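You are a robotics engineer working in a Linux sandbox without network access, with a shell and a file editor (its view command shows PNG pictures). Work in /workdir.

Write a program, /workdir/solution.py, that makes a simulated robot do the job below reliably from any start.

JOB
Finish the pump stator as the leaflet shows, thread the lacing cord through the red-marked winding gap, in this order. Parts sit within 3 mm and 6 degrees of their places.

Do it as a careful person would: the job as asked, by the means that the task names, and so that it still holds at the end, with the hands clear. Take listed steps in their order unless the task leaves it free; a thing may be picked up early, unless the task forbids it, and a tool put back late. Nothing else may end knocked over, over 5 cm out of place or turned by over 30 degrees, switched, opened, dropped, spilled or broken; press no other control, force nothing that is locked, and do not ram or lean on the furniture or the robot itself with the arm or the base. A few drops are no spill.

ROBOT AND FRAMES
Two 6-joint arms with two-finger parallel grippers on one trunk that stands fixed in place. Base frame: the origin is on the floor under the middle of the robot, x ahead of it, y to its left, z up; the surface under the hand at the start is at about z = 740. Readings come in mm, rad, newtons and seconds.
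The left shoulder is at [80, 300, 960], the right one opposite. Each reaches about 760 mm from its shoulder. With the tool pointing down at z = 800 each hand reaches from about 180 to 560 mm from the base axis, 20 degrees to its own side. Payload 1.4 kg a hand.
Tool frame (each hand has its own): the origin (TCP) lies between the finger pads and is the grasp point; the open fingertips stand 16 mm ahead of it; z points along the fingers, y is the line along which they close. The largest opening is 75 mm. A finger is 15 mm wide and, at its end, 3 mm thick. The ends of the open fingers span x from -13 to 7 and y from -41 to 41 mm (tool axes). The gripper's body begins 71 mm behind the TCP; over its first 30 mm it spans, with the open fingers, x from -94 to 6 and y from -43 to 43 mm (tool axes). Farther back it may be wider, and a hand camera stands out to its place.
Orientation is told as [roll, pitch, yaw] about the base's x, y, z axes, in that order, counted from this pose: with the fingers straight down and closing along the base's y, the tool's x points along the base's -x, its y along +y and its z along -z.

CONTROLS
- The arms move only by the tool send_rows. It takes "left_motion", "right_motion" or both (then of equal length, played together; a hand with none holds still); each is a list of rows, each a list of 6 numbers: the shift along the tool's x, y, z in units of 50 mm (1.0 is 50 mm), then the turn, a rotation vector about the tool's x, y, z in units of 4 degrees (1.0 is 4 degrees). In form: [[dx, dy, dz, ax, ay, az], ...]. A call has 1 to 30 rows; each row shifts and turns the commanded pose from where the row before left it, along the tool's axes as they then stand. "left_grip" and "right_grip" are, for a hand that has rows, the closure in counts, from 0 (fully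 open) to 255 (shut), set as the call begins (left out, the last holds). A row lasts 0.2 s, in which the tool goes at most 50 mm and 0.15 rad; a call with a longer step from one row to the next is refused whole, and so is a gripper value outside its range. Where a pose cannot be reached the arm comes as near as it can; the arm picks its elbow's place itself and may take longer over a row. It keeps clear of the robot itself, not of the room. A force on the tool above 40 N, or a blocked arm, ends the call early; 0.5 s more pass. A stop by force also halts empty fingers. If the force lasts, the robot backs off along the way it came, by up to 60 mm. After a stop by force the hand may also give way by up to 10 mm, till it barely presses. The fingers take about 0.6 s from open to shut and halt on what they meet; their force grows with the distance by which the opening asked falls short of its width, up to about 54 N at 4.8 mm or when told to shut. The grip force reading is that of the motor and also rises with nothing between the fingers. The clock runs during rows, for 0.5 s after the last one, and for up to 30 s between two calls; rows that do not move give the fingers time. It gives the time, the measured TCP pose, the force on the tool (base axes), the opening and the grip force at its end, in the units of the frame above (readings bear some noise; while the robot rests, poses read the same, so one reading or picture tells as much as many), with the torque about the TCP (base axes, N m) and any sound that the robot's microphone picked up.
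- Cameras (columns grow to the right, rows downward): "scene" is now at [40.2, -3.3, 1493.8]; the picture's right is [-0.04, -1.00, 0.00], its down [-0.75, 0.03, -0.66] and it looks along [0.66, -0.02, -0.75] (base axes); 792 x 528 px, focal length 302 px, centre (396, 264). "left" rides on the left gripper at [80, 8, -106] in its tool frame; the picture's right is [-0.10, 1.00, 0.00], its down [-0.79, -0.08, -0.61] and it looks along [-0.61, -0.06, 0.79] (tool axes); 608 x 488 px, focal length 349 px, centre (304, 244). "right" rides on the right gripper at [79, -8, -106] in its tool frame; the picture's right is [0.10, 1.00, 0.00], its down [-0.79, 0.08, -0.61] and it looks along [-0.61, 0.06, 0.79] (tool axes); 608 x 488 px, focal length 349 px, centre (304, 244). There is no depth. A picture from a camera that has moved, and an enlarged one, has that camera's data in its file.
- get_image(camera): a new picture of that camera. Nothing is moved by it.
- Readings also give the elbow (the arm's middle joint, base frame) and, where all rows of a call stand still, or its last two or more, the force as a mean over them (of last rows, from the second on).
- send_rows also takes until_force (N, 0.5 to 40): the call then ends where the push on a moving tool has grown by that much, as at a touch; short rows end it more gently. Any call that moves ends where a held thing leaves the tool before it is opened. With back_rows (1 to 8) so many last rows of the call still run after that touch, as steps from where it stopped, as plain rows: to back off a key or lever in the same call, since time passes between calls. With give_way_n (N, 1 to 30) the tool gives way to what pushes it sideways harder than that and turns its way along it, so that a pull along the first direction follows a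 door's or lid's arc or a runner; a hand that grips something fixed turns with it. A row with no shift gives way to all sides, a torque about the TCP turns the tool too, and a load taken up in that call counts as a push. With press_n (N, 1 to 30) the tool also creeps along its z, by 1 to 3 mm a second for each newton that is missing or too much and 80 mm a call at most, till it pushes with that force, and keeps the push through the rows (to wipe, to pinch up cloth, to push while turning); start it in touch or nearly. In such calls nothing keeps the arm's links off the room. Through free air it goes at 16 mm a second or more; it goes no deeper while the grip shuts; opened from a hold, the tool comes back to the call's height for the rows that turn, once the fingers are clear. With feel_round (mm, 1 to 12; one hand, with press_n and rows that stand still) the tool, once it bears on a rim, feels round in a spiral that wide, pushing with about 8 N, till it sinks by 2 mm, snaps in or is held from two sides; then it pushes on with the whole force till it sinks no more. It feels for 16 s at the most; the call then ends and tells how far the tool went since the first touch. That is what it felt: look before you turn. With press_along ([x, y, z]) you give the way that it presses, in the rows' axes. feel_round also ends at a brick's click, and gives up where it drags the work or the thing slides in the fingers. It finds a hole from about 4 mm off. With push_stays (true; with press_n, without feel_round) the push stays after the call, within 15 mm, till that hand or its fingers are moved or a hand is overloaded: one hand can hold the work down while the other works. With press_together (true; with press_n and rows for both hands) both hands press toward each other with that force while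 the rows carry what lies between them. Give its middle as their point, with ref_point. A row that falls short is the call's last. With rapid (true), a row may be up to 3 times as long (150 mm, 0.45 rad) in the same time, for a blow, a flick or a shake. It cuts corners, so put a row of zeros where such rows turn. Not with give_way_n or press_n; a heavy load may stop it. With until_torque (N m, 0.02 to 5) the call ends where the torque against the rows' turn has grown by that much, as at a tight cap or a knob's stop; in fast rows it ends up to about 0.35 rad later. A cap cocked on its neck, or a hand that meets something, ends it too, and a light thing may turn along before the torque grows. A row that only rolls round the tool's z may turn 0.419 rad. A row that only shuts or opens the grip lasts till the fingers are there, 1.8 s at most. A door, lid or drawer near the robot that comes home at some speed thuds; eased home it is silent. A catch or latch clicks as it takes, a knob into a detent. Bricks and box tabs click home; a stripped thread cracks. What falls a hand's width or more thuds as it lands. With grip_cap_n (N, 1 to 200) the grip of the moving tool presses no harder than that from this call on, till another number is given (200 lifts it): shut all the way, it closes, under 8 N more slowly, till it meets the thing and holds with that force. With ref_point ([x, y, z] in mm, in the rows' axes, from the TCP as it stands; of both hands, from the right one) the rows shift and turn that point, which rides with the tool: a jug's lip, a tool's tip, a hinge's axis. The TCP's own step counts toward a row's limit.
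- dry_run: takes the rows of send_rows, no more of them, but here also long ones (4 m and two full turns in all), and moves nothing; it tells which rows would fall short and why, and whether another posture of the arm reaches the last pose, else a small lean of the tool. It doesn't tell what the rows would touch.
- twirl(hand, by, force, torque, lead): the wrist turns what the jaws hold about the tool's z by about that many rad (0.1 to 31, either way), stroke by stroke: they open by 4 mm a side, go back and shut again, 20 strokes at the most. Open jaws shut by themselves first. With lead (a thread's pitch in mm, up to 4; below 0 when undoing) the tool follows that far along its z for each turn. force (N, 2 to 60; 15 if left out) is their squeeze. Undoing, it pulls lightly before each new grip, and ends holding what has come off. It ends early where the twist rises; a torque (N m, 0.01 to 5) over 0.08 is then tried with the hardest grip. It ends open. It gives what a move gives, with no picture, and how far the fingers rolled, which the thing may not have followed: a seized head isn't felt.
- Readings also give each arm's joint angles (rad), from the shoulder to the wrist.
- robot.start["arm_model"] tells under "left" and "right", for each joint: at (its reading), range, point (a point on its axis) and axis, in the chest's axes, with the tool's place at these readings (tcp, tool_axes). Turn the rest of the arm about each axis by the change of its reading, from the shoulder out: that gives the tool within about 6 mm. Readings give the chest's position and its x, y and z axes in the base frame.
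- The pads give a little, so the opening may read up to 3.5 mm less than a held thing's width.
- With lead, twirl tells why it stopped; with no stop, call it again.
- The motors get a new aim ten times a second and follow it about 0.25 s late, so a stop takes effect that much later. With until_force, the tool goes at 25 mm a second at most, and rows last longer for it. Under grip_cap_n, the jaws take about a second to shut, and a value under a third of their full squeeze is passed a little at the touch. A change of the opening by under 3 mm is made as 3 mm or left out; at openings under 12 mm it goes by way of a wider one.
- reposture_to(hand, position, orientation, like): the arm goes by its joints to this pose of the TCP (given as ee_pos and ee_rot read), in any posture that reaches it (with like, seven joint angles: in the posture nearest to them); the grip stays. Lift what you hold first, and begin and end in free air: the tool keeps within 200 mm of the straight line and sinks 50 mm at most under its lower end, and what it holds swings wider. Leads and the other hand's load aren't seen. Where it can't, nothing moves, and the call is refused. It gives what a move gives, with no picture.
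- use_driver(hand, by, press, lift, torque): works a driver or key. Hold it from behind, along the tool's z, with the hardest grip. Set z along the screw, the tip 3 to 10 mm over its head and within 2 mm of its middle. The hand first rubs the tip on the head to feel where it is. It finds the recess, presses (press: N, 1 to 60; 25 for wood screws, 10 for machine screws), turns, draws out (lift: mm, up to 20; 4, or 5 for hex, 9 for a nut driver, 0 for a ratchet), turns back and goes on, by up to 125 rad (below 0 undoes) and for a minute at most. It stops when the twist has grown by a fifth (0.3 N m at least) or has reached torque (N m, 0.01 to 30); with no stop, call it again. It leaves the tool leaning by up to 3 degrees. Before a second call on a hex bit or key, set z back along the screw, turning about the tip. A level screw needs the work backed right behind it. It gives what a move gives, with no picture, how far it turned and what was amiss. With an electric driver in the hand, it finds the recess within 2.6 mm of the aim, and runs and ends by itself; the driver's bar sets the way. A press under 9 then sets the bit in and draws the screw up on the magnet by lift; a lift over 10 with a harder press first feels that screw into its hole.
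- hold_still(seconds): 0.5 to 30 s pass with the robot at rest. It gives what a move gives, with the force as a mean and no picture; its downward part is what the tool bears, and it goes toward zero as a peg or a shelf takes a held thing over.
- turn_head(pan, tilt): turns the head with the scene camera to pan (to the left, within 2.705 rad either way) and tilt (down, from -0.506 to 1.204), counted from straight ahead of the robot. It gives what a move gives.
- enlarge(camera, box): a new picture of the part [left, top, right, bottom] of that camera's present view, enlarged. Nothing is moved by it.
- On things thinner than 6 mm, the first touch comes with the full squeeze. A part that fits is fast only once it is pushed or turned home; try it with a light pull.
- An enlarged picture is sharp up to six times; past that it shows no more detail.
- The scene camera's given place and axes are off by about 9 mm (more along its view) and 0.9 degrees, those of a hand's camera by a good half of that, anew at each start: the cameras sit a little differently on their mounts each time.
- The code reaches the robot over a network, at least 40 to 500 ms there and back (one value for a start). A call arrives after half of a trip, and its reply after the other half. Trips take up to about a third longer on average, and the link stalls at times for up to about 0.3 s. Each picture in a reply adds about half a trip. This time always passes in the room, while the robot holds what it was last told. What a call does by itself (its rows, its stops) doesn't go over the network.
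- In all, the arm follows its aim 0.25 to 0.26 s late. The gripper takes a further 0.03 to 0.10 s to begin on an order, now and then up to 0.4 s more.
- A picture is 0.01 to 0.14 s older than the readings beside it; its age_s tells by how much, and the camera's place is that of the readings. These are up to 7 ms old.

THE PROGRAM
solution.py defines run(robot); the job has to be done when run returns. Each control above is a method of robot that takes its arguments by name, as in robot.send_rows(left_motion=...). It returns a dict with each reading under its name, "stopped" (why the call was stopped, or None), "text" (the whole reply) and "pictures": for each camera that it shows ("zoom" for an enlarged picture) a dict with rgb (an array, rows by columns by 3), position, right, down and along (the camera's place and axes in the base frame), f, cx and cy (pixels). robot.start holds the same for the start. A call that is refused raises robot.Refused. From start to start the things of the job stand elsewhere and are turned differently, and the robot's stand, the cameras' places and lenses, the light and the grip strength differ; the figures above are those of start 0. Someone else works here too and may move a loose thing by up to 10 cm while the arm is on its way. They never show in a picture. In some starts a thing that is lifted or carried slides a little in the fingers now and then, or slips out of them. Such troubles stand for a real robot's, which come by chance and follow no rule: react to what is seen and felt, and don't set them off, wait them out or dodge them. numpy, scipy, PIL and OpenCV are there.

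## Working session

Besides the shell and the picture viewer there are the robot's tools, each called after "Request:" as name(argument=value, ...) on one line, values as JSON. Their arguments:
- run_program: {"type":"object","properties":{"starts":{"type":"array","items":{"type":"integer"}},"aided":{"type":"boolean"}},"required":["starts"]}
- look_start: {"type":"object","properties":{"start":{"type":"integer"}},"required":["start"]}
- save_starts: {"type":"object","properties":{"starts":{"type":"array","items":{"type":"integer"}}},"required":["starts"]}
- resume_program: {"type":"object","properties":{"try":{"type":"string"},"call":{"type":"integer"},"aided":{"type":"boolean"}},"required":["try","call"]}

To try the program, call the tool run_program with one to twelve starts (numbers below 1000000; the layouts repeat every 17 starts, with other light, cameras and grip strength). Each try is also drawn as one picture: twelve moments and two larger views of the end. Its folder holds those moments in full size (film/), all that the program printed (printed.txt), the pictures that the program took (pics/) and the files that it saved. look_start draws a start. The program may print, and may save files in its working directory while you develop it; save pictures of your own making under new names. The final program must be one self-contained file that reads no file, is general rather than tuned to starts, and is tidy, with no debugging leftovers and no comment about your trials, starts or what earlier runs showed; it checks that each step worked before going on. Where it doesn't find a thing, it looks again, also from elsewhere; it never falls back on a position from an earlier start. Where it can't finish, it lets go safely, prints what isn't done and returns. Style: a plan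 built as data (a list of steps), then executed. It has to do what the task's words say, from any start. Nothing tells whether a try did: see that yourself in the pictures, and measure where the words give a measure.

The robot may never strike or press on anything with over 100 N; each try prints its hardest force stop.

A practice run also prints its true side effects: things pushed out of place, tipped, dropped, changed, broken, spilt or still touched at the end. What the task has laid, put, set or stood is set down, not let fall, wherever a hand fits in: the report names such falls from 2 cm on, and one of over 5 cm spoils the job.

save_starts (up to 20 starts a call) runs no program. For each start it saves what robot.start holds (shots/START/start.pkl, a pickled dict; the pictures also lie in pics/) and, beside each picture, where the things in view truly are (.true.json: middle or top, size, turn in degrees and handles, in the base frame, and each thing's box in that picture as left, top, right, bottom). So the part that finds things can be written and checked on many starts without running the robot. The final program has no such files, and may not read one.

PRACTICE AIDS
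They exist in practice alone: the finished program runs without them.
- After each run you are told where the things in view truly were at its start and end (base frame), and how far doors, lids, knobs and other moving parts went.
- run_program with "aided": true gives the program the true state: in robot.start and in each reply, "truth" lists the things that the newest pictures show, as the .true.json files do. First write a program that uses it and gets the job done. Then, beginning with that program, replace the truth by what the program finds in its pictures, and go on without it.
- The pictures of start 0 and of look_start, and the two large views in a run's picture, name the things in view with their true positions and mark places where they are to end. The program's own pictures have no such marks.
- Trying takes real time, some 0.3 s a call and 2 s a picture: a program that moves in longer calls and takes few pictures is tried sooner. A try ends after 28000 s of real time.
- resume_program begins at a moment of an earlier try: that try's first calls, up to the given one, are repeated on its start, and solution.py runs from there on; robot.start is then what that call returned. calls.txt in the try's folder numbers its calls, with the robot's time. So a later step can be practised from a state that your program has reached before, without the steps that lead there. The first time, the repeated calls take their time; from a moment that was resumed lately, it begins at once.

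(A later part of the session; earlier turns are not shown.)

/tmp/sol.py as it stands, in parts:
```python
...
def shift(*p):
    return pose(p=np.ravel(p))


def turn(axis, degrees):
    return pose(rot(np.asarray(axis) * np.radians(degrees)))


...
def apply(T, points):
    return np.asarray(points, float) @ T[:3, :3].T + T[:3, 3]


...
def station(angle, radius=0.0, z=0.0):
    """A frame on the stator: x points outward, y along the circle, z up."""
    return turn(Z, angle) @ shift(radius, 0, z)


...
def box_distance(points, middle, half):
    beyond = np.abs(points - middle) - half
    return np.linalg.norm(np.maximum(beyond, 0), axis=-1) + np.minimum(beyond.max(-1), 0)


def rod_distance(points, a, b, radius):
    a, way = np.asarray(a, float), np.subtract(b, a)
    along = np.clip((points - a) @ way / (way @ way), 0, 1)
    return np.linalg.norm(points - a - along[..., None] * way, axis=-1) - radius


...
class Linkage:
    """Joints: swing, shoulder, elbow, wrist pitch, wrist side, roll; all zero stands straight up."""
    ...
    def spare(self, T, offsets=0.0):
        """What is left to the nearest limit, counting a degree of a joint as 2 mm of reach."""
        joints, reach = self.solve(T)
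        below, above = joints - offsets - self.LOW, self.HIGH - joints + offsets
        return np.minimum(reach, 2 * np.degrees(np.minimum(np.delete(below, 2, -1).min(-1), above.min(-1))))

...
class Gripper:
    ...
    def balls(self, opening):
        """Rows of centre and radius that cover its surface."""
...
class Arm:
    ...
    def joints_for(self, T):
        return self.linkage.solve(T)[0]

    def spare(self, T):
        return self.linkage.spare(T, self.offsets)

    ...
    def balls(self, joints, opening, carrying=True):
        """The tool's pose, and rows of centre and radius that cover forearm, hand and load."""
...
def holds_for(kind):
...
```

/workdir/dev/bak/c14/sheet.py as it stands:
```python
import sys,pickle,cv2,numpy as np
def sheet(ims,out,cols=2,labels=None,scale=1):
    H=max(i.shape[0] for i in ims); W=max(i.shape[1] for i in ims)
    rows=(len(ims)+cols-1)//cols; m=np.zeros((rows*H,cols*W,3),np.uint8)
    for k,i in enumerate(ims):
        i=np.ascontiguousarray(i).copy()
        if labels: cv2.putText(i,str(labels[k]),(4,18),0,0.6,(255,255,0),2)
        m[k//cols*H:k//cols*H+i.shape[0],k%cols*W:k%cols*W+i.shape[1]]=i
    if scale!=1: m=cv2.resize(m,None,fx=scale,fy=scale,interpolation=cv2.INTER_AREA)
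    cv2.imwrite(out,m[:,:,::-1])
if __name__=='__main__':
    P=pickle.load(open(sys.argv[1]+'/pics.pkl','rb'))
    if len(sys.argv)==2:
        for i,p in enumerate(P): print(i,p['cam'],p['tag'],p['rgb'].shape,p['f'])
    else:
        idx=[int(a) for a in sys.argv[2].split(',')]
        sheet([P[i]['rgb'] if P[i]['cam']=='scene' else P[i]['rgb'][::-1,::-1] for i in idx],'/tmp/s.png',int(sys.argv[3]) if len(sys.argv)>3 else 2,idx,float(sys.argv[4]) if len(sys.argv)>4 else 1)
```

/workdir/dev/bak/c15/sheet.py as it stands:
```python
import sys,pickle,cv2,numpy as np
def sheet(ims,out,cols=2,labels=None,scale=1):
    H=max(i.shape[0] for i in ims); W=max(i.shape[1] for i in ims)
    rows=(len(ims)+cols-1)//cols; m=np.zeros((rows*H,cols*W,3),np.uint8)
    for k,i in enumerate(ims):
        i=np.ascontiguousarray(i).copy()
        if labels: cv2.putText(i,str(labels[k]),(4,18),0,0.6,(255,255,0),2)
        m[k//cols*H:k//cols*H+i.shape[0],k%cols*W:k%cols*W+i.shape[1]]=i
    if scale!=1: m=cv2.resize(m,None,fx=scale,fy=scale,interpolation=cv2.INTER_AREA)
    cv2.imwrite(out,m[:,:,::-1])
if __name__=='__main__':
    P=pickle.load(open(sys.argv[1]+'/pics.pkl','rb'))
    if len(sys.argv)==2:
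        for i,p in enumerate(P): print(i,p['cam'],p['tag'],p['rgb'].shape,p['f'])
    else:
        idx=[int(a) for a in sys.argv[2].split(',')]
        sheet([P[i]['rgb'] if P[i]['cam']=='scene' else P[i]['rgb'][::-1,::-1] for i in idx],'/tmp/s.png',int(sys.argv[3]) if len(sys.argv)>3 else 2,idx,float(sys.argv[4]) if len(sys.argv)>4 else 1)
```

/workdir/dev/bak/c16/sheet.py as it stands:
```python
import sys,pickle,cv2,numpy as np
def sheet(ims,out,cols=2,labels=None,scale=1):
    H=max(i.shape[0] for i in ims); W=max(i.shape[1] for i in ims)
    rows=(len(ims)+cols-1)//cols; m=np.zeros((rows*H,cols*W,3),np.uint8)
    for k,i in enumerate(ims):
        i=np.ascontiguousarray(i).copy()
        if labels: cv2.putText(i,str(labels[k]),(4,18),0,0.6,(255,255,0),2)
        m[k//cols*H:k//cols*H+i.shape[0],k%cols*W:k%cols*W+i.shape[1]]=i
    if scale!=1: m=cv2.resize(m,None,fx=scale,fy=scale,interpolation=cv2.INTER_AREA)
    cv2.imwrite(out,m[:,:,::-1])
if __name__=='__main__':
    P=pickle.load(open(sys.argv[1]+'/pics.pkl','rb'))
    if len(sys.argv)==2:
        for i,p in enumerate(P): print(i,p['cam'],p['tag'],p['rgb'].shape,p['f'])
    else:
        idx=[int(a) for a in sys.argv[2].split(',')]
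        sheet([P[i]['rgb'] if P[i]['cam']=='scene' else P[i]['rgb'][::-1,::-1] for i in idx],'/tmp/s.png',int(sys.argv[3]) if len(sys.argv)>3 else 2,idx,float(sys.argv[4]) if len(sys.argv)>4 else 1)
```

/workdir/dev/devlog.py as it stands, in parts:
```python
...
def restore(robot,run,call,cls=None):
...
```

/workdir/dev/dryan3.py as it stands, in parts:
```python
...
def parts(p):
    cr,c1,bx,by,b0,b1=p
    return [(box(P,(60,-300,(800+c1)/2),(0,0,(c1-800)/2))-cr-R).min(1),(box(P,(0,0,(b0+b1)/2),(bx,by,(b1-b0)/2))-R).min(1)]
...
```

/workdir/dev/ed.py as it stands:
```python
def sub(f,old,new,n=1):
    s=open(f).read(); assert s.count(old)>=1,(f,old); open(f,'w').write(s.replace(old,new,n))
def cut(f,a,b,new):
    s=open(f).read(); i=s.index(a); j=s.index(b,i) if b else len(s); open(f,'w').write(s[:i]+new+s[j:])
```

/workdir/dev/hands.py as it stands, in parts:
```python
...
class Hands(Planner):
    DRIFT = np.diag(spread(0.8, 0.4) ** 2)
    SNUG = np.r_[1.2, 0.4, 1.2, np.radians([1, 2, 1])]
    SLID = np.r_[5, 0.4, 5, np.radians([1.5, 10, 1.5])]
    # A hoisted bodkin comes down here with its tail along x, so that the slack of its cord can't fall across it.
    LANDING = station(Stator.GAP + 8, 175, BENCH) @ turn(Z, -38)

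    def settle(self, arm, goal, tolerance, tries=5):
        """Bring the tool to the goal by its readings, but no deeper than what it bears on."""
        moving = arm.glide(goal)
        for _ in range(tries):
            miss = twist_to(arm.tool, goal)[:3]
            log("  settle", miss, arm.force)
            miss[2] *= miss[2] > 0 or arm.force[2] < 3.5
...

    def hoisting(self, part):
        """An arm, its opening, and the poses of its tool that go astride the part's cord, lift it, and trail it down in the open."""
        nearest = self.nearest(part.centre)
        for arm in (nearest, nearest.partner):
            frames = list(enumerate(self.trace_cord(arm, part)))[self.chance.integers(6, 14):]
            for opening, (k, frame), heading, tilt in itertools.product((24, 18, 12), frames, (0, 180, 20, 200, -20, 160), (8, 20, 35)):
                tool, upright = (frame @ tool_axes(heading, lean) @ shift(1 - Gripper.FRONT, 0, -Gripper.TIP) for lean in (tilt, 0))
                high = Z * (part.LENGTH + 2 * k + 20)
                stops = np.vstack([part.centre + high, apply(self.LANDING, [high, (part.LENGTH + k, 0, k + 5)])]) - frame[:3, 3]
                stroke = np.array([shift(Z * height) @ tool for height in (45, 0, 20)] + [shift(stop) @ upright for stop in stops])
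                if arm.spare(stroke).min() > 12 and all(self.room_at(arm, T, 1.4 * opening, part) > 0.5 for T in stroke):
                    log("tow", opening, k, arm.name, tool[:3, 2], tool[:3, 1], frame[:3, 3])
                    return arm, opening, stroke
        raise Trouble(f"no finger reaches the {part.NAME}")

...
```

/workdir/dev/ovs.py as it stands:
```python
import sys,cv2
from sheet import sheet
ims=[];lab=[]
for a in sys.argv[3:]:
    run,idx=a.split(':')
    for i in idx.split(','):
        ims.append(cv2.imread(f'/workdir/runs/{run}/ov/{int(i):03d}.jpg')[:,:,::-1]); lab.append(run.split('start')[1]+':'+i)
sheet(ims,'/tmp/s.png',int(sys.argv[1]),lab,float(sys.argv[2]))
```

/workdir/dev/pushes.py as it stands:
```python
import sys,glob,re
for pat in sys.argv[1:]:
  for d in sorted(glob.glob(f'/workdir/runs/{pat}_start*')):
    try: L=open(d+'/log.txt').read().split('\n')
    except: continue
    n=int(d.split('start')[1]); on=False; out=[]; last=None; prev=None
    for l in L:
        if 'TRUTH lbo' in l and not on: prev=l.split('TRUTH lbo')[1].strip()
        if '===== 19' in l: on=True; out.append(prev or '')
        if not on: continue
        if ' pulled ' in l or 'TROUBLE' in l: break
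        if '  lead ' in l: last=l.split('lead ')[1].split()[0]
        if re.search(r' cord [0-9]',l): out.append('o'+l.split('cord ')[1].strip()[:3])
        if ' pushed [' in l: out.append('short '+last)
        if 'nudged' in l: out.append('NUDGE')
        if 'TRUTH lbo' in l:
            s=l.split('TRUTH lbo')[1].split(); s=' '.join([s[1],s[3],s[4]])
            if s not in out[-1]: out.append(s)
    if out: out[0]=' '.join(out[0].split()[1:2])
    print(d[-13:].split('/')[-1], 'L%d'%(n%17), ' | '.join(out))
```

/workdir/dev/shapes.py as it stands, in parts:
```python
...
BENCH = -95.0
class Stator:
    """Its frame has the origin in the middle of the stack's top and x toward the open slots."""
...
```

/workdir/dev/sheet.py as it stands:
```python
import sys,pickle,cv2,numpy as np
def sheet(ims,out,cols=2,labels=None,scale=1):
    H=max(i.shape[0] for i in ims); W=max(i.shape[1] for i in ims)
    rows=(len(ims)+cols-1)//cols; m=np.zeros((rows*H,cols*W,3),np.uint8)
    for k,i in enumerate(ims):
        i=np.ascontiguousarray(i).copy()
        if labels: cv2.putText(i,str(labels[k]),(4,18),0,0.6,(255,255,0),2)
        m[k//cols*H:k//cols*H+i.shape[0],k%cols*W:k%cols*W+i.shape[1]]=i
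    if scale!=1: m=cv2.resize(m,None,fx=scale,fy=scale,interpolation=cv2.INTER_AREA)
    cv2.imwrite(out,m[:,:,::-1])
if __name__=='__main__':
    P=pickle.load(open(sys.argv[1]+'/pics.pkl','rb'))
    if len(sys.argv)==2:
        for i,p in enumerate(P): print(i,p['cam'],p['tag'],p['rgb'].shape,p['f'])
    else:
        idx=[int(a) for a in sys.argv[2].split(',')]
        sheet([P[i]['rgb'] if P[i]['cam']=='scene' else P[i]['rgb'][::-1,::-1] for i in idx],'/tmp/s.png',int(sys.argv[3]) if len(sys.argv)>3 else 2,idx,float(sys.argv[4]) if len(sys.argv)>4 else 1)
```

View /tmp/s.png

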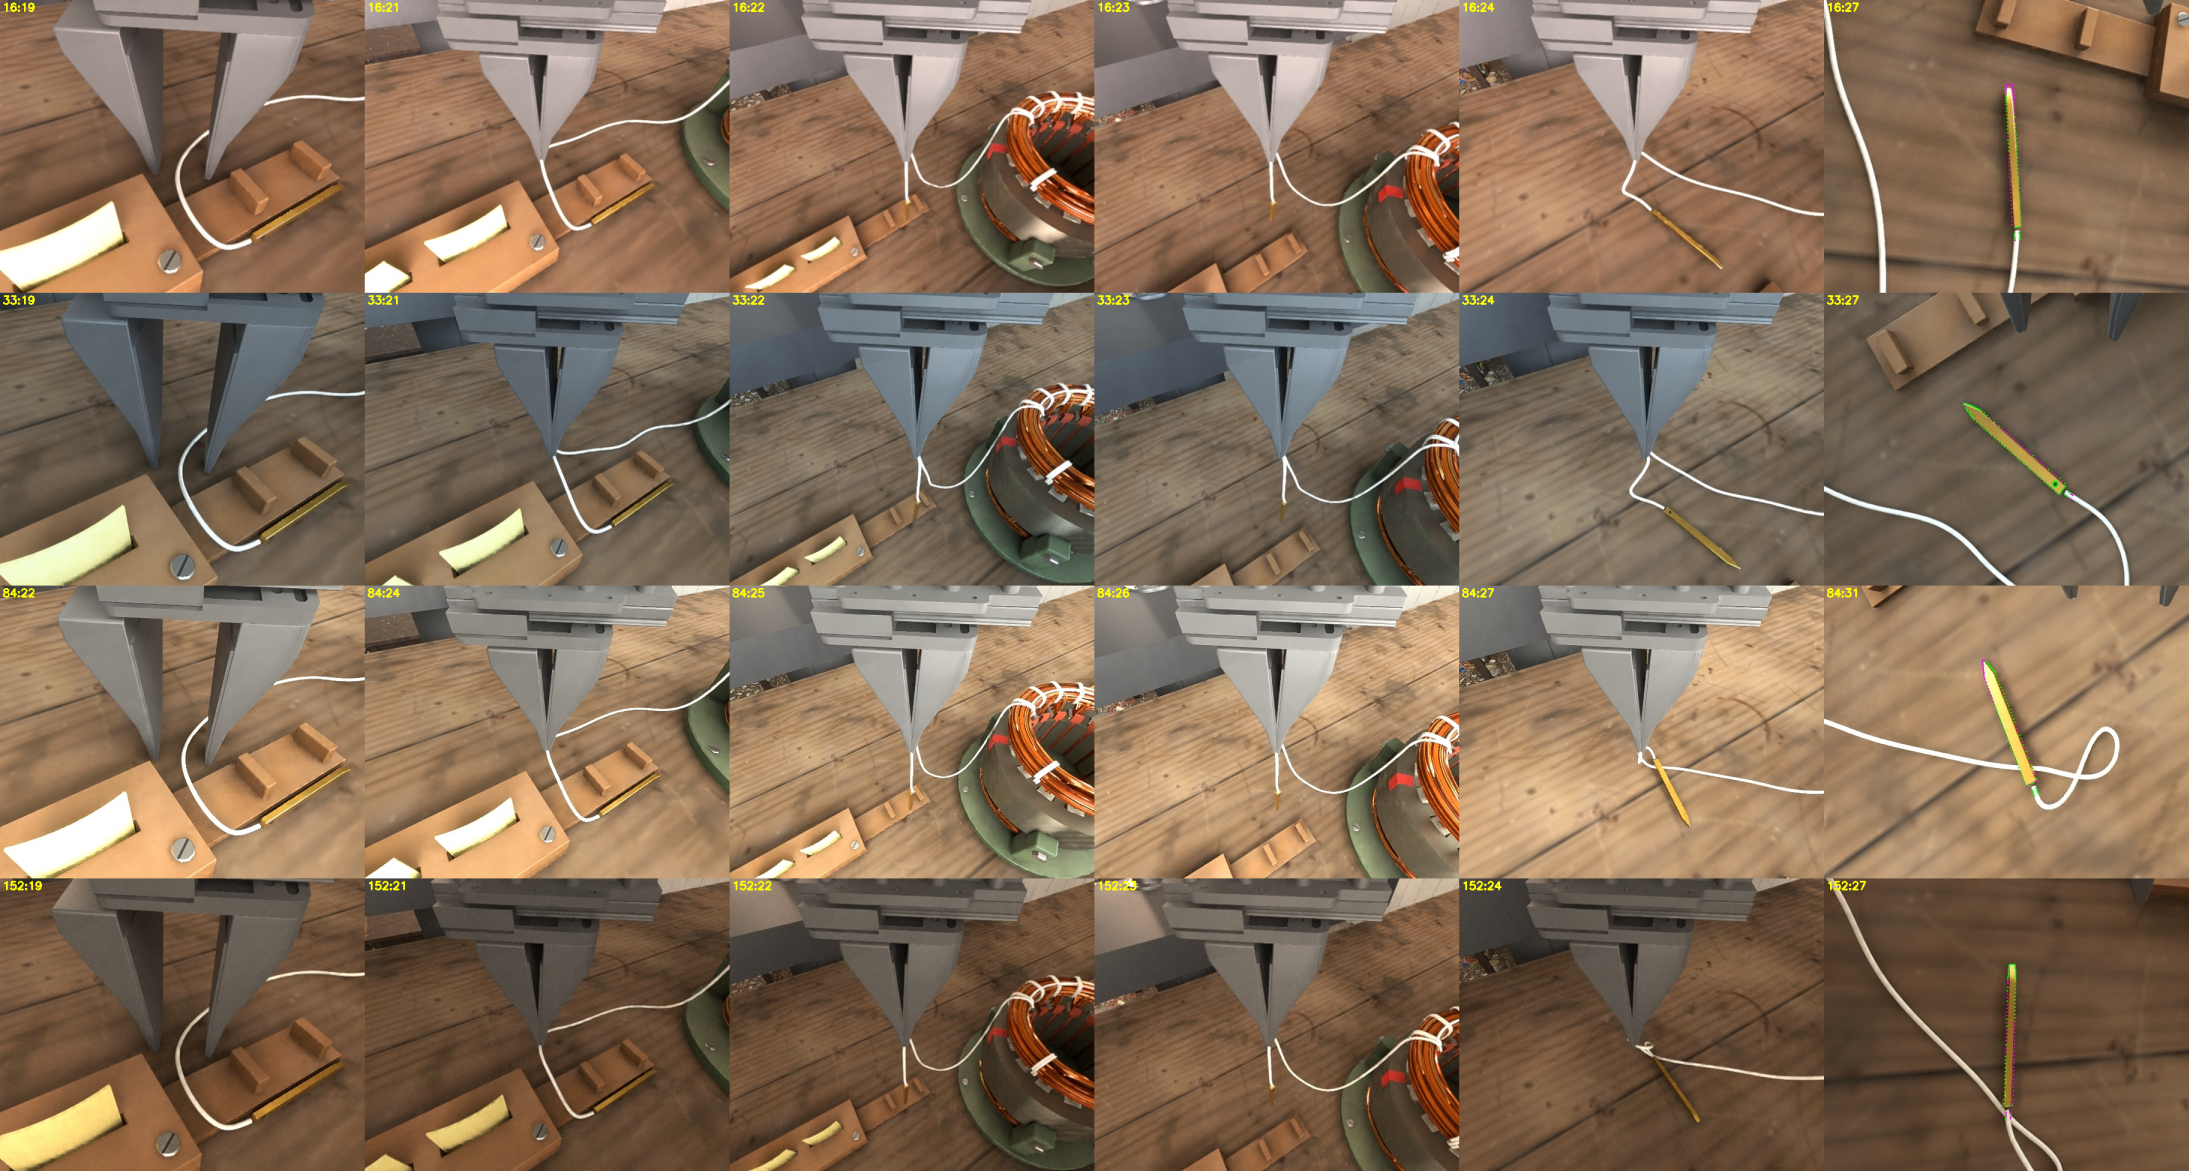

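```bash
cd /workdir/dev; sed -n 1,58p body.py; grep -nE " c(7[2-9]|8[0-3]) " ../runs/057_start152/log.txt | cut -c1-150; ls ../runs/057_start152/cp ../runs/057_start84/cp; grep -E "^ *7[5-9]\b" ../runs/057_start152/calls.txt | cut -c1-200
```

```text
from shapes import *

# ---------------------------------------------------------------- the arm's build


class Linkage:
    """Joints: swing, shoulder, elbow, wrist pitch, wrist side, roll; all zero stands straight up."""

    LINKS = ((0, 0, 0), (20.0, 0, 0), (0, 0, 264.0), (0, 0, 252.2), (0, 0, 73.8), (0, 0, 0))
    AXES = (Z, Y, Y, Y, X, Z)
    TOOL = (43.5, 0, 166.7)
    LOW = np.array([-2.5, -1.5, 0.0, -1.29, -1.53, -2.05])
    HIGH = np.array([2.5, 2.05, 2.8, 1.77, 1.53, 2.05])
    TRUNK = 70.0
    FOOT, STAND = ((0, 0, -110), (0, 0, 5), 64), ((0, 0, -250), (102, 800, 146))

    def __init__(self, root):
        self.root = root

    def frames(self, joints):
        T, frames = self.root, []
        for link, axis, angle in zip(self.LINKS, self.AXES, joints):
            T = T @ pose(rot(axis * angle), link)
            frames.append(T)
        return frames + [T @ shift(self.TOOL)]

    def tool(self, joints):
        return self.frames(joints)[-1]

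    def solve(self, T):
        """The joint angles for tool poses, and how many mm the wrist could go farther out or nearer to the trunk."""
        upper, fore, last = (link[2] for link in self.LINKS[2:5])
        T = inv(self.root) @ T
        x, y, z = (T[..., :3, :] @ np.r_[np.negative(self.TOOL), 1]).T
        swing = np.arctan2(y, x)
        north, west, upward = (T[..., k, :3].T for k in range(3))
        forward, sideways = north * np.cos(swing) + west * np.sin(swing), west * np.cos(swing) - north * np.sin(swing)
        pitch = np.pi - np.arctan2(forward[2], -upward[2])
        side, roll = -np.arcsin(np.clip(sideways[2], -1, 1)), np.arctan2(sideways[0], sideways[1])
        ahead, up = np.hypot(x, y) - self.LINKS[1][0] - last * np.sin(pitch), z - last * np.cos(pitch)
        span = np.hypot(ahead, up)
        elbow = np.arccos(np.clip((span ** 2 - upper ** 2 - fore ** 2) / (2 * upper * fore), -1, 1))
        shoulder = np.arctan2(ahead, up) - np.arctan2(fore * np.sin(elbow), upper + fore * np.cos(elbow))
        reach = np.minimum(upper + fore - span, np.minimum(x, x - last * np.sin(pitch) * np.cos(swing)) - self.TRUNK)
        return np.stack([swing, shoulder, elbow, pitch - shoulder - elbow, side, roll], -1), reach

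    def spare(self, T, offsets=0.0):
        """What is left to the nearest limit, counting a degree of a joint as 2 mm of reach."""
        joints, reach = self.solve(T)
        below, above = joints - offsets - self.LOW, self.HIGH - joints + offsets
        return np.minimum(reach, 2 * np.degrees(np.minimum(np.delete(below, 2, -1).min(-1), above.min(-1))))

    def gap(self, balls):
        """From these balls to the arm's foot or the stand that it is on."""
        points = apply(inv(self.root), balls[:, :3])
        return (np.minimum(rod_distance(points, *self.FOOT), box_distance(points, *self.STAND)) - balls[:, 3]).min()


96:  395 c72 t226 rests 0.80 111 [ 1.92 -0.92  1.46 -0.16 -0.02  0.27] [ov28]
97:  397 c72 t226 study [((0.85), (0.76), (0.85), ([-165.2, -149.3,  -94.8]), ([-0.03, -1.  , -0.01])), ((0.85), (0.74), (0.83), ([-165.1, -149.2,  -9
98:  397 c72 t226 TRUTH lacing bodkin [-162. -146.  -93.] t90 y-180 
99:  421 c72 t226 chain 32.38 [('left', 43)] 21.00 
100:  421 c72 t226 vantage left 1.00 1 [ 21.19  83.39 153.73] 
101:  421 c72 t226 route [0, 1] 1.52 14 25 
102:  430 c74 t243 look left lacing bodkin 0.88 149 [ 2.58  0.25  0.78 -0.22 -0.03 -0.57] [0.31 0.81 1.46] [ov30]
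103:  431 c74 t243 route [0, 1] 1.25 2.00 25 
104:  435 c76 t249 look left lacing bodkin 0.70 84 [ 0.13  0.7   0.36  0.07 -0.07 -0.02] [1.23 0.15 0.87] [ov31]
105:  435 c77 t250 TEXT ["left hand out of reach, approached as far as the arm can: row 1 (row 1: the arm would meet the robot's body; short by 4.0 mm
106:  435 c77 t250   settle [  5.09   0.54 -14.42] [-2.1  1.   0.6] 
107:  436 c78 t250 look left lacing bodkin 0.78 83 [ 0.66  0.82  0.99  0.12  0.3  -0.08] [1.1  0.18 1.44] [ov32]
108:  437 c79 t251 TEXT ["left hand out of reach, approached as far as the arm can: row 1 (row 1: the arm would meet the robot's body; short by 10.0 m
109:  437 c79 t251   settle [ 10.74   1.13 -26.35] [-0.4  1.  -0.3] 
110:  437 c79 t251 closing False [  1.    -1.82 -28.4    0.1   -0.3   -0.18] 
111:  438 c80 t253 closed 0.00 [  0.23  -1.93 -27.89   0.12  -0.41  -0.28] [-0.07 -0.56  0.18] 
112:  440 c83 t256 TROUBLE the fingers missed the lacing bodkin Traceback (most recent call last):
129:  440 c83 t256 CHECKPOINT 83 trouble 
130:  441 c83 t256 route [0, 1] 5.00 14 25 
../runs/057_start152/cp:
0.pkl
103.pkl
121.pkl
139.pkl
158.pkl
16.pkl
172.pkl
176.pkl
178.pkl
201.pkl
221.pkl
226.pkl
242.pkl
26.pkl
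32.pkl
37.pkl
4.pkl
6.pkl
83.pkl

../runs/057_start84/cp:
0.pkl
113.pkl
131.pkl
147.pkl
16.pkl
163.pkl
176.pkl
180.pkl
182.pkl
204.pkl
224.pkl
229.pkl
248.pkl
27.pkl
31.pkl
38.pkl
4.pkl
6.pkl
91.pkl
75 248.8 s send_rows
76 248.8 s enlarge
77 249.8 s send_rows
78 249.9 s enlarge
79 250.9 s send_rows
```

```bash
cd /workdir/dev; cat > /tmp/t.py <<'E'
import devlog; devlog.STATE['offline']=1
from job import *
for run,call,h in (('057_start152',83,43),('057_start84',91,103)):
    job=devlog.restore(None,run,call,Job); arm=job.arms[0]; part=job.parts[-1]; hold=holds_for(Bodkin)[h]
    for back in (35,28,21,14,0):
        T=part.T@hold.T@shift(-Z*back); j=arm.joints_for(T); _,balls=arm.balls(j,16,False)
        p=apply(inv(arm.linkage.root),balls[:,:3]); f=rod_distance(p,*Linkage.FOOT)-balls[:,3]; s=box_distance(p,*Linkage.STAND)-balls[:,3]
        print(run,back,np.degrees(j).round(0),'foot',f.min().round(1),p[f.argmin()].round(0),balls[f.argmin(),3],'stand',s.min().round(1),p[s.argmin()].round(0),balls[s.argmin(),3], arm.spare(T).round(0))
E
PYTHONPATH=. ./py /tmp/t.py
```

```text
Traceback (most recent call last):
  File "/tmp/t.py", line 1, in <module>
    import devlog; devlog.STATE['offline']=1
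    ^^^^^^^^^^^^^
  File "/workdir/dev/devlog.py", line 2, in <module>
    import builtins,time,os,pickle,cv2,numpy as np
ModuleNotFoundError: No module named 'cv2'
```

```bash
cd /workdir/dev; cp /tmp/t.py t_.py; ./py t_.py
```

```text
057_start152 35 [-53.  29.  98.  39. -15. -53.] foot 167.7 [ 101. -134.  216.] 38.0 stand 6.0 [ 113. -291.  -85.] 16.0 125.0
057_start152 28 [-53.  31.  98.  38. -15. -53.] foot 168.1 [ 105. -137.  213.] 38.0 stand 2.2 [ 115. -291.  -91.] 16.0 125.0
057_start152 21 [-52.  32.  98.  37. -15. -53.] foot 168.4 [ 108. -139.  210.] 38.0 stand 0.7 [ 118. -291.  -98.] 16.0 125.0
057_start152 14 [-52.  33.  98.  36. -15. -52.] foot 168.9 [ 111. -142.  207.] 38.0 stand 2.0 [ 120. -291. -105.] 16.0 125.0
057_start152 0 [-51.  35.  97.  33. -15. -52.] foot 169.7 [ 118. -148.  200.] 38.0 stand 6.9 [ 125. -292. -118.] 16.0 126.0
057_start84 35 [-53.  30.  97.  39. -13. -45.] foot 168.3 [ 103. -137.  214.] 38.0 stand 6.8 [ 112. -275.  -83.] 16.0 126.0
057_start84 28 [-53.  31.  97.  38. -13. -44.] foot 168.7 [ 106. -140.  211.] 38.0 stand 2.4 [ 114. -276.  -90.] 16.0 128.0
057_start84 21 [-53.  33.  97.  37. -13. -44.] foot 169.1 [ 109. -143.  208.] 38.0 stand 0.0 [ 116. -276.  -97.] 16.0 128.0
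057_start84 14 [-52.  34.  97.  36. -13. -44.] foot 169.5 [ 112. -146.  204.] 38.0 stand 0.5 [ 118. -276. -103.] 16.0 128.0
057_start84 0 [-52.  36.  97.  34. -13. -44.] foot 170.4 [ 119. -152.  197.] 38.0 stand 4.8 [ 123. -277. -117.] 16.0 129.0
```

```bash
cd /workdir/dev; ./py - <<'E'
from ed import *
sub('body.py','(102, 800, 146)','(106, 800, 149)')
sub('hands.py','''                high = Z * (part.LENGTH + 2 * k + 20)
                stops = np.vstack([part.centre + high, apply(self.LANDING, [high, (part.LENGTH + k, 0, k + 5)])]) - frame[:3, 3]
                stroke = np.array([shift(Z * height) @ tool for height in (45, 0, 20)] + [shift(stop) @ upright for stop in stops])
''','''                stroke = np.array([shift(Z * height) @ tool for height in (45, 0, 20)]
                                  + [shift(stop - frame[:3, 3]) @ upright for stop in self.trail(part, 2 * k)])
''')
sub('hands.py','''    def hoisting(self, part):''','''    def trail(self, part, cord):
        """The way of fingertips that hang a part from this length of cord and lay it down with the cord nearly taut."""
        hang = part.LENGTH + cord
        arch = [apply(turn(Y, angle), Z * (hang - 6)) for angle in (6, 28, 50)]
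        return [part.centre + Z * (hang + 20), *apply(self.LANDING, [Z * (hang + 20), *arch, (hang - cord / 2, 0, cord / 2 + 5)])]

    def hoisting(self, part):''')
sub('hands.py','station(Stator.GAP + 8, 175, BENCH) @ turn(Z, -38)','station(Stator.GAP + 8, 175, BENCH) @ turn(Z, -28)')
E
rm -rf ../runs/054_*/{ov,cp} ../runs/057_*/pics
```

```text
(no output)
```

Request:
run_program(starts=[50,84,101,152,169,305], aided=true)

```text
start 50: the program ran to its end; ended at 572 s after 232 calls; force stops 0; side effects: none; picture: runs/058_start50/film.png
truly, at the start (base frame, mm): slot wedge middle [446.0, 465.0, 779.0], turned -90.0 degrees; slot wedge middle [446.0, 429.0, 779.0], turned -90.0 degrees; slot wedge middle [446.0, 393.0, 779.0], turned -90.0 degrees; slot wedge middle [446.0, 357.0, 779.0], turned -90.0 degrees; slot wedge middle [446.0, 321.0, 779.0], turned -90.0 degrees; slot wedge middle [446.0, 285.0, 779.0], turned -90.0 degrees; phase separator middle [425.0, -100.0, 766.0], turned -90.0 degrees; phase separator middle [425.0, -148.0, 766.0], turned -90.0 degrees; phase separator middle [425.0, -196.0, 766.0], turned -90.0 degrees; red lead sleeve middle [425.0, -282.0, 782.0], turned -90.0 degrees; yellow lead sleeve middle [425.0, -319.0, 782.0], turned -90.0 degrees; blue lead sleeve middle [425.0, -245.0, 782.0], turned -90.0 degrees; lacing cord middle [406.0, 47.0, 772.0]; red-marked winding gap top [454.0, 104.0, 843.0], turned -45.0 degrees; lacing bodkin middle [443.0, -6.0, 742.0], turned -90.0 degrees; pump stator leaflet middle [758.0, 133.0, 873.0], turned -85.0 degrees
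truly, at the end (base frame, mm): slot wedge middle [446.0, 465.0, 779.0], turned -90.0 degrees; slot wedge middle [446.0, 429.0, 779.0], turned -90.0 degrees; slot wedge middle [446.0, 393.0, 779.0], turned -90.0 degrees; slot wedge middle [446.0, 357.0, 779.0], turned -90.0 degrees; slot wedge middle [446.0, 321.0, 779.0], turned -90.0 degrees; slot wedge middle [446.0, 285.0, 779.0], turned -90.0 degrees; phase separator middle [425.0, -100.0, 766.0], turned -90.0 degrees; phase separator middle [425.0, -148.0, 766.0], turned -90.0 degrees; phase separator middle [425.0, -196.0, 766.0], turned -90.0 degrees; red lead sleeve middle [425.0, -282.0, 782.0], turned -90.0 degrees; yellow lead sleeve middle [425.0, -319.0, 782.0], turned -90.0 degrees; blue lead sleeve middle [425.0, -245.0, 782.0], turned -90.0 degrees; lacing cord middle [418.0, 126.0, 823.0]; red-marked winding gap top [454.0, 104.0, 843.0], turned -45.0 degrees; yellow patch lead middle [400.0, 649.0, 743.0]; lacing bodkin middle [379.0, 217.0, 741.0], turned -117.0 degrees

start 84: the program ran to its end; ended at 645 s after 238 calls; force stops 0; side effects: none; picture: runs/058_start84/film.png
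truly, at the start (base frame, mm): slot wedge middle [446.0, 465.0, 779.0], turned -90.0 degrees; slot wedge middle [446.0, 429.0, 779.0], turned -90.0 degrees; slot wedge middle [446.0, 393.0, 779.0], turned -90.0 degrees; slot wedge middle [446.0, 357.0, 779.0], turned -90.0 degrees; slot wedge middle [446.0, 321.0, 779.0], turned -90.0 degrees; slot wedge middle [446.0, 285.0, 779.0], turned -90.0 degrees; phase separator middle [425.0, -100.0, 766.0], turned -90.0 degrees; phase separator middle [425.0, -148.0, 766.0], turned -90.0 degrees; phase separator middle [425.0, -196.0, 766.0], turned -90.0 degrees; red lead sleeve middle [425.0, -282.0, 782.0], turned -90.0 degrees; yellow lead sleeve middle [425.0, -319.0, 782.0], turned -90.0 degrees; blue lead sleeve middle [425.0, -245.0, 782.0], turned -90.0 degrees; lacing cord middle [406.0, 47.0, 772.0]; red-marked winding gap top [454.0, 104.0, 843.0], turned -45.0 degrees; lacing bodkin middle [443.0, -6.0, 742.0], turned -90.0 degrees; blue patch lead middle [500.0, 649.0, 743.0]
truly, at the end (base frame, mm): slot wedge middle [446.0, 465.0, 779.0], turned -90.0 degrees; slot wedge middle [446.0, 429.0, 779.0], turned -90.0 degrees; slot wedge middle [446.0, 393.0, 779.0], turned -90.0 degrees; slot wedge middle [446.0, 357.0, 779.0], turned -90.0 degrees; slot wedge middle [446.0, 321.0, 779.0], turned -90.0 degrees; slot wedge middle [446.0, 285.0, 779.0], turned -90.0 degrees; phase separator middle [425.0, -100.0, 766.0], turned -90.0 degrees; phase separator middle [425.0, -148.0, 766.0], turned -90.0 degrees; phase separator middle [425.0, -196.0, 766.0], turned -90.0 degrees; red lead sleeve middle [425.0, -282.0, 783.0], turned -106.0 degrees; yellow lead sleeve middle [425.0, -319.0, 782.0], turned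 -90.0 degrees; blue lead sleeve middle [425.0, -245.0, 783.0], turned -99.0 degrees; lacing cord middle [413.0, 131.0, 822.0]; red-marked winding gap top [454.0, 104.0, 843.0], turned -45.0 degrees; yellow patch lead middle [400.0, 649.0, 743.0]; lacing bodkin middle [374.0, 217.0, 742.0], turned -134.0 degrees

start 101: the program ran to its end; ended at 967 s after 413 calls; force stops 0; side effects: none; picture: runs/058_start101/film.png
truly, at the start (base frame, mm): slot wedge middle [446.0, 465.0, 779.0], turned -90.0 degrees; slot wedge middle [446.0, 429.0, 779.0], turned -90.0 degrees; slot wedge middle [446.0, 393.0, 779.0], turned -90.0 degrees; slot wedge middle [446.0, 357.0, 779.0], turned -90.0 degrees; slot wedge middle [446.0, 321.0, 779.0], turned -90.0 degrees; slot wedge middle [446.0, 285.0, 779.0], turned -90.0 degrees; phase separator middle [425.0, -100.0, 766.0], turned -90.0 degrees; phase separator middle [425.0, -148.0, 766.0], turned -90.0 degrees; phase separator middle [425.0, -196.0, 766.0], turned -90.0 degrees; red lead sleeve middle [425.0, -282.0, 782.0], turned -90.0 degrees; yellow lead sleeve middle [425.0, -319.0, 782.0], turned -90.0 degrees; blue lead sleeve middle [425.0, -245.0, 782.0], turned -90.0 degrees; lacing cord middle [406.0, 47.0, 772.0]; red-marked winding gap top [454.0, 104.0, 843.0], turned -45.0 degrees; lacing bodkin middle [443.0, -6.0, 742.0], turned -90.0 degrees; pump stator leaflet middle [758.0, 133.0, 873.0], turned -85.0 degrees
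truly, at the end (base frame, mm): slot wedge middle [446.0, 465.0, 779.0], turned -90.0 degrees; slot wedge middle [446.0, 429.0, 779.0], turned -90.0 degrees; slot wedge middle [446.0, 393.0, 779.0], turned -90.0 degrees; slot wedge middle [446.0, 357.0, 779.0], turned -90.0 degrees; slot wedge middle [446.0, 321.0, 779.0], turned -90.0 degrees; slot wedge middle [446.0, 285.0, 779.0], turned -90.0 degrees; phase separator middle [425.0, -100.0, 766.0], turned -90.0 degrees; phase separator middle [425.0, -148.0, 766.0], turned -90.0 degrees; phase separator middle [425.0, -196.0, 766.0], turned -90.0 degrees; red lead sleeve middle [425.0, -282.0, 782.0], turned -90.0 degrees; yellow lead sleeve middle [425.0, -319.0, 782.0], turned -90.0 degrees; blue lead sleeve middle [425.0, -245.0, 782.0], turned -90.0 degrees; lacing cord middle [426.0, 147.0, 820.0]; red-marked winding gap top [454.0, 104.0, 843.0], turned -45.0 degrees; yellow patch lead middle [400.0, 649.0, 743.0]; lacing bodkin middle [380.0, 211.0, 742.0], turned 45.0 degrees

start 152: the program ran to its end; ended at 456 s after 199 calls; force stops 0; side effects: none; picture: runs/058_start152/film.png
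truly, at the start (base frame, mm): slot wedge middle [446.0, 465.0, 779.0], turned -90.0 degrees; slot wedge middle [446.0, 429.0, 779.0], turned -90.0 degrees; slot wedge middle [446.0, 393.0, 779.0], turned -90.0 degrees; slot wedge middle [446.0, 357.0, 779.0], turned -90.0 degrees; slot wedge middle [446.0, 321.0, 779.0], turned -90.0 degrees; slot wedge middle [446.0, 285.0, 779.0], turned -90.0 degrees; phase separator middle [425.0, -100.0, 766.0], turned -90.0 degrees; phase separator middle [425.0, -148.0, 766.0], turned -90.0 degrees; phase separator middle [425.0, -196.0, 766.0], turned -90.0 degrees; red lead sleeve middle [425.0, -282.0, 782.0], turned -90.0 degrees; yellow lead sleeve middle [425.0, -319.0, 782.0], turned -90.0 degrees; blue lead sleeve middle [425.0, -245.0, 782.0], turned -90.0 degrees; lacing cord middle [406.0, 47.0, 772.0]; red-marked winding gap top [454.0, 104.0, 843.0], turned -45.0 degrees; lacing bodkin middle [443.0, -6.0, 742.0], turned -90.0 degrees; blue patch lead middle [500.0, 649.0, 743.0]
truly, at the end (base frame, mm): slot wedge middle [446.0, 465.0, 779.0], turned -90.0 degrees; slot wedge middle [446.0, 429.0, 779.0], turned -90.0 degrees; slot wedge middle [446.0, 393.0, 779.0], turned -90.0 degrees; slot wedge middle [446.0, 357.0, 779.0], turned -90.0 degrees; slot wedge middle [446.0, 321.0, 779.0], turned -90.0 degrees; slot wedge middle [446.0, 285.0, 779.0], turned -90.0 degrees; phase separator middle [425.0, -100.0, 766.0], turned -90.0 degrees; phase separator middle [425.0, -148.0, 766.0], turned -90.0 degrees; phase separator middle [425.0, -196.0, 766.0], turned -90.0 degrees; red lead sleeve middle [425.0, -282.0, 782.0], turned -90.0 degrees; yellow lead sleeve middle [425.0, -319.0, 782.0], turned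 -90.0 degrees; blue lead sleeve middle [425.0, -245.0, 782.0], turned -90.0 degrees; lacing cord middle [422.0, 120.0, 823.0]; red-marked winding gap top [454.0, 104.0, 843.0], turned -45.0 degrees; yellow patch lead middle [400.0, 649.0, 743.0]; lacing bodkin middle [369.0, 195.0, 742.0], turned -88.0 degrees

start 169: the program ran to its end; ended at 480 s after 203 calls; force stops 0; side effects: none; picture: runs/058_start169/film.png
truly, at the start (base frame, mm): slot wedge middle [446.0, 465.0, 779.0], turned -90.0 degrees; slot wedge middle [446.0, 429.0, 779.0], turned -90.0 degrees; slot wedge middle [446.0, 393.0, 779.0], turned -90.0 degrees; slot wedge middle [446.0, 357.0, 779.0], turned -90.0 degrees; slot wedge middle [446.0, 321.0, 779.0], turned -90.0 degrees; slot wedge middle [446.0, 285.0, 779.0], turned -90.0 degrees; phase separator middle [425.0, -100.0, 766.0], turned -90.0 degrees; phase separator middle [425.0, -148.0, 766.0], turned -90.0 degrees; phase separator middle [425.0, -196.0, 766.0], turned -90.0 degrees; red lead sleeve middle [425.0, -282.0, 782.0], turned -90.0 degrees; yellow lead sleeve middle [425.0, -319.0, 782.0], turned -90.0 degrees; blue lead sleeve middle [425.0, -245.0, 782.0], turned -90.0 degrees; lacing cord middle [406.0, 47.0, 772.0]; red-marked winding gap top [454.0, 104.0, 843.0], turned -45.0 degrees; lacing bodkin middle [443.0, -6.0, 742.0], turned -90.0 degrees; yellow patch lead middle [400.0, 649.0, 743.0]
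truly, at the end (base frame, mm): slot wedge middle [446.0, 465.0, 779.0], turned -90.0 degrees; slot wedge middle [446.0, 429.0, 779.0], turned -90.0 degrees; slot wedge middle [446.0, 393.0, 779.0], turned -90.0 degrees; slot wedge middle [446.0, 357.0, 779.0], turned -90.0 degrees; slot wedge middle [446.0, 321.0, 779.0], turned -90.0 degrees; slot wedge middle [446.0, 285.0, 779.0], turned -90.0 degrees; phase separator middle [425.0, -100.0, 766.0], turned -90.0 degrees; phase separator middle [425.0, -148.0, 766.0], turned -90.0 degrees; phase separator middle [425.0, -196.0, 766.0], turned -90.0 degrees; red lead sleeve middle [425.0, -282.0, 782.0], turned -90.0 degrees; yellow lead sleeve middle [425.0, -319.0, 782.0], turned -90.0 degrees; blue lead sleeve middle [425.0, -245.0, 782.0], turned -90.0 degrees; lacing cord middle [416.0, 130.0, 823.0]; red-marked winding gap top [454.0, 104.0, 843.0], turned -45.0 degrees; yellow patch lead middle [400.0, 649.0, 743.0]; lacing bodkin middle [385.0, 215.0, 742.0], turned -133.0 degrees

start 305: the program ran to its end; ended at 847 s after 334 calls; force stops 0; side effects: none; picture: runs/058_start305/film.png
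truly, at the start (base frame, mm): slot wedge middle [446.0, 465.0, 779.0], turned -90.0 degrees; slot wedge middle [446.0, 429.0, 779.0], turned -90.0 degrees; slot wedge middle [446.0, 393.0, 779.0], turned -90.0 degrees; slot wedge middle [446.0, 357.0, 779.0], turned -90.0 degrees; slot wedge middle [446.0, 321.0, 779.0], turned -90.0 degrees; slot wedge middle [446.0, 285.0, 779.0], turned -90.0 degrees; phase separator middle [425.0, -100.0, 766.0], turned -90.0 degrees; phase separator middle [425.0, -148.0, 766.0], turned -90.0 degrees; phase separator middle [425.0, -196.0, 766.0], turned -90.0 degrees; red lead sleeve middle [425.0, -282.0, 782.0], turned -90.0 degrees; yellow lead sleeve middle [425.0, -319.0, 782.0], turned -90.0 degrees; blue lead sleeve middle [425.0, -245.0, 782.0], turned -90.0 degrees; lacing cord middle [406.0, 47.0, 772.0]; red-marked winding gap top [454.0, 104.0, 843.0], turned -45.0 degrees; lacing bodkin middle [443.0, -6.0, 742.0], turned -90.0 degrees; blue patch lead middle [500.0, 649.0, 743.0]
truly, at the end (base frame, mm): slot wedge middle [446.0, 465.0, 779.0], turned -90.0 degrees; slot wedge middle [446.0, 429.0, 779.0], turned -90.0 degrees; slot wedge middle [446.0, 393.0, 779.0], turned -90.0 degrees; slot wedge middle [446.0, 357.0, 779.0], turned -90.0 degrees; slot wedge middle [446.0, 321.0, 779.0], turned -90.0 degrees; slot wedge middle [446.0, 285.0, 779.0], turned -90.0 degrees; phase separator middle [425.0, -100.0, 766.0], turned -90.0 degrees; phase separator middle [425.0, -148.0, 766.0], turned -90.0 degrees; phase separator middle [425.0, -196.0, 766.0], turned -90.0 degrees; red lead sleeve middle [425.0, -282.0, 782.0], turned -90.0 degrees; yellow lead sleeve middle [425.0, -319.0, 782.0], turned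 -90.0 degrees; blue lead sleeve middle [425.0, -245.0, 782.0], turned -90.0 degrees; lacing cord middle [418.0, 129.0, 823.0]; red-marked winding gap top [454.0, 104.0, 843.0], turned -45.0 degrees; yellow patch lead middle [400.0, 649.0, 743.0]; lacing bodkin middle [386.0, 213.0, 741.0], turned -134.0 degrees
```

```bash
cd /workdir; grep -E "TROUBLE|SLID|ENTRY False|TEXT|tow [0-9]|chain" runs/058_*/log.txt | cut -c1-190; cd dev; ./py pushes.py 058; A=""; for s in 50 84 101 152 169 305; do grep "TRUTH lacing" ../runs/058_start$s/log.txt | sed -n 2p; i=$(grep -E " towed" ../runs/058_start$s/log.txt | sed 's/.*\[ov//;s/\]//' | tail -4 | tr '\n' ','); j=$(awk '/towed/{f=1} f' ../runs/058_start$s/log.txt | grep " lying" | head -1 | sed 's/.*\[ov//;s/\]//'); A="$A 058_start$s:$i$j"; done; ./py ovs.py 5 0.5 $A
```

```text
runs/058_start101/log.txt:  312 c41 t162 tow 24 31 right [-0.11  0.08 -0.99] [-0.58 -0.81  0.  ] [-100.99 -188.86  -93.5 ] 
runs/058_start101/log.txt:  529 c134 t354 TROUBLE the lacing bodkin is not where it should be Traceback (most recent call last):
runs/058_start101/log.txt:    chain = self.plan_for(seat)
runs/058_start101/log.txt:  661 c194 t479 TROUBLE the lacing bodkin is not where it should be Traceback (most recent call last):
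runs/058_start101/log.txt:    chain = self.plan_for(seat)
runs/058_start101/log.txt:  783 c254 t605 TROUBLE the lacing bodkin is not where it should be Traceback (most recent call last):
runs/058_start101/log.txt:    chain = self.plan_for(seat)
runs/058_start101/log.txt:  815 c261 t631 chain 40.64 [('left', 172), ('right', 40)] 12.00 
runs/058_start101/log.txt:  860 c274 t676 chain 32.34 [('left', 204), ('right', 40)] 12.00 
runs/058_start101/log.txt:  907 c292 t724 chain 3.62 [('right', 204)] 12.00 
runs/058_start152/log.txt:  322 c40 t152 tow 24 29 right [-0.11  0.08 -0.99] [-0.6 -0.8  0. ] [-102.73 -189.21  -93.5 ] 
runs/058_start152/log.txt:  442 c77 t227 chain 12.24 [('right', 154)] 15.00 
runs/058_start152/log.txt:  471 c88 t265 chain 4.50 [('right', 204)] 15.00 
runs/058_start169/log.txt:  318 c41 t161 tow 24 31 right [-0.11  0.08 -0.99] [-0.59 -0.81  0.  ] [-101.55 -189.52  -93.5 ] 
runs/058_start169/log.txt:  439 c78 t237 chain 13.85 [('right', 150)] 18.00 
runs/058_start169/log.txt:  475 c90 t278 chain 6.49 [('right', 204)] 18.00 
runs/058_start305/log.txt:  303 c41 t158 tow 24 31 right [-0.11  0.08 -0.99] [-0.58 -0.81  0.  ] [-100.57 -189.78  -93.5 ] 
runs/058_start305/log.txt:  418 c78 t234 chain 21.42 [('right', 105)] 21.00 
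runs/058_start305/log.txt:  463 c95 t281 chain 7.50 [('right', 204)] 21.00 
runs/058_start305/log.txt:  744 c168 t433 TROUBLE the lacing bodkin is not where it should be Traceback (most recent call last):
runs/058_start305/log.txt:  870 c186 t543 chain 15.31 [('right', 112)] 15.00 
runs/058_start305/log.txt:  912 c206 t596 chain 4.50 [('right', 204)] 15.00 
runs/058_start50/log.txt:  320 c42 t170 tow 24 30 right [-0.11  0.08 -0.99] [-0.59 -0.81  0.  ] [ -99.87 -188.39  -93.5 ] 
runs/058_start50/log.txt:  444 c79 t251 chain 16.29 [('right', 112)] 15.00 
runs/058_start50/log.txt:  479 c92 t295 chain 4.50 [('right', 204)] 15.00 
runs/058_start84/log.txt:  322 c44 t182 tow 24 31 right [-0.11  0.08 -0.99] [-0.58 -0.81  0.  ] [-102.48 -189.66  -93.5 ] 
runs/058_start84/log.txt:  451 c84 t275 chain 12.96 [('right', 50)] 18.00 
runs/058_start84/log.txt:  489 c95 t319 chain 4.59 [('right', 204)] 15.00 
058_start101 L16 r56.6 | o1.9 | short 1.38 | r46.0 t0 y45
058_start152 L16 r59.4 | o2.6 | short 4.90 | r46.0 t90 y-132
058_start169 L16 r65.8 | o2.6 | short 0.59 | r42.4 t90 y-133
058_start305 L16 r65.1 | o2.9 | short 0.50
058_start50 L16 r63.6 | o2.9 | short 2.87 | r45.3 t180 y-135
058_start84 L16 r62.2 | o2.6 | short 2.08 | r45.3 t90 y-129
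  416 c79 t251 TRUTH lacing bodkin [-175. -164.  -94.] t180 y-100 
  437 c84 t275 TRUTH lacing bodkin [-133. -162.  -93.] t90 y-153 
  804 c261 t631 TRUTH lacing bodkin [-194. -180.  -94.] t180 y21 
  410 c77 t227 TRUTH lacing bodkin [-137. -160.  -93.] t90 y-152 
  407 c78 t237 TRUTH lacing bodkin [-141. -161.  -93.] t90 y-153 
  389 c78 t234 TRUTH lacing bodkin [-153. -166.  -94.] t180 y-157 
```

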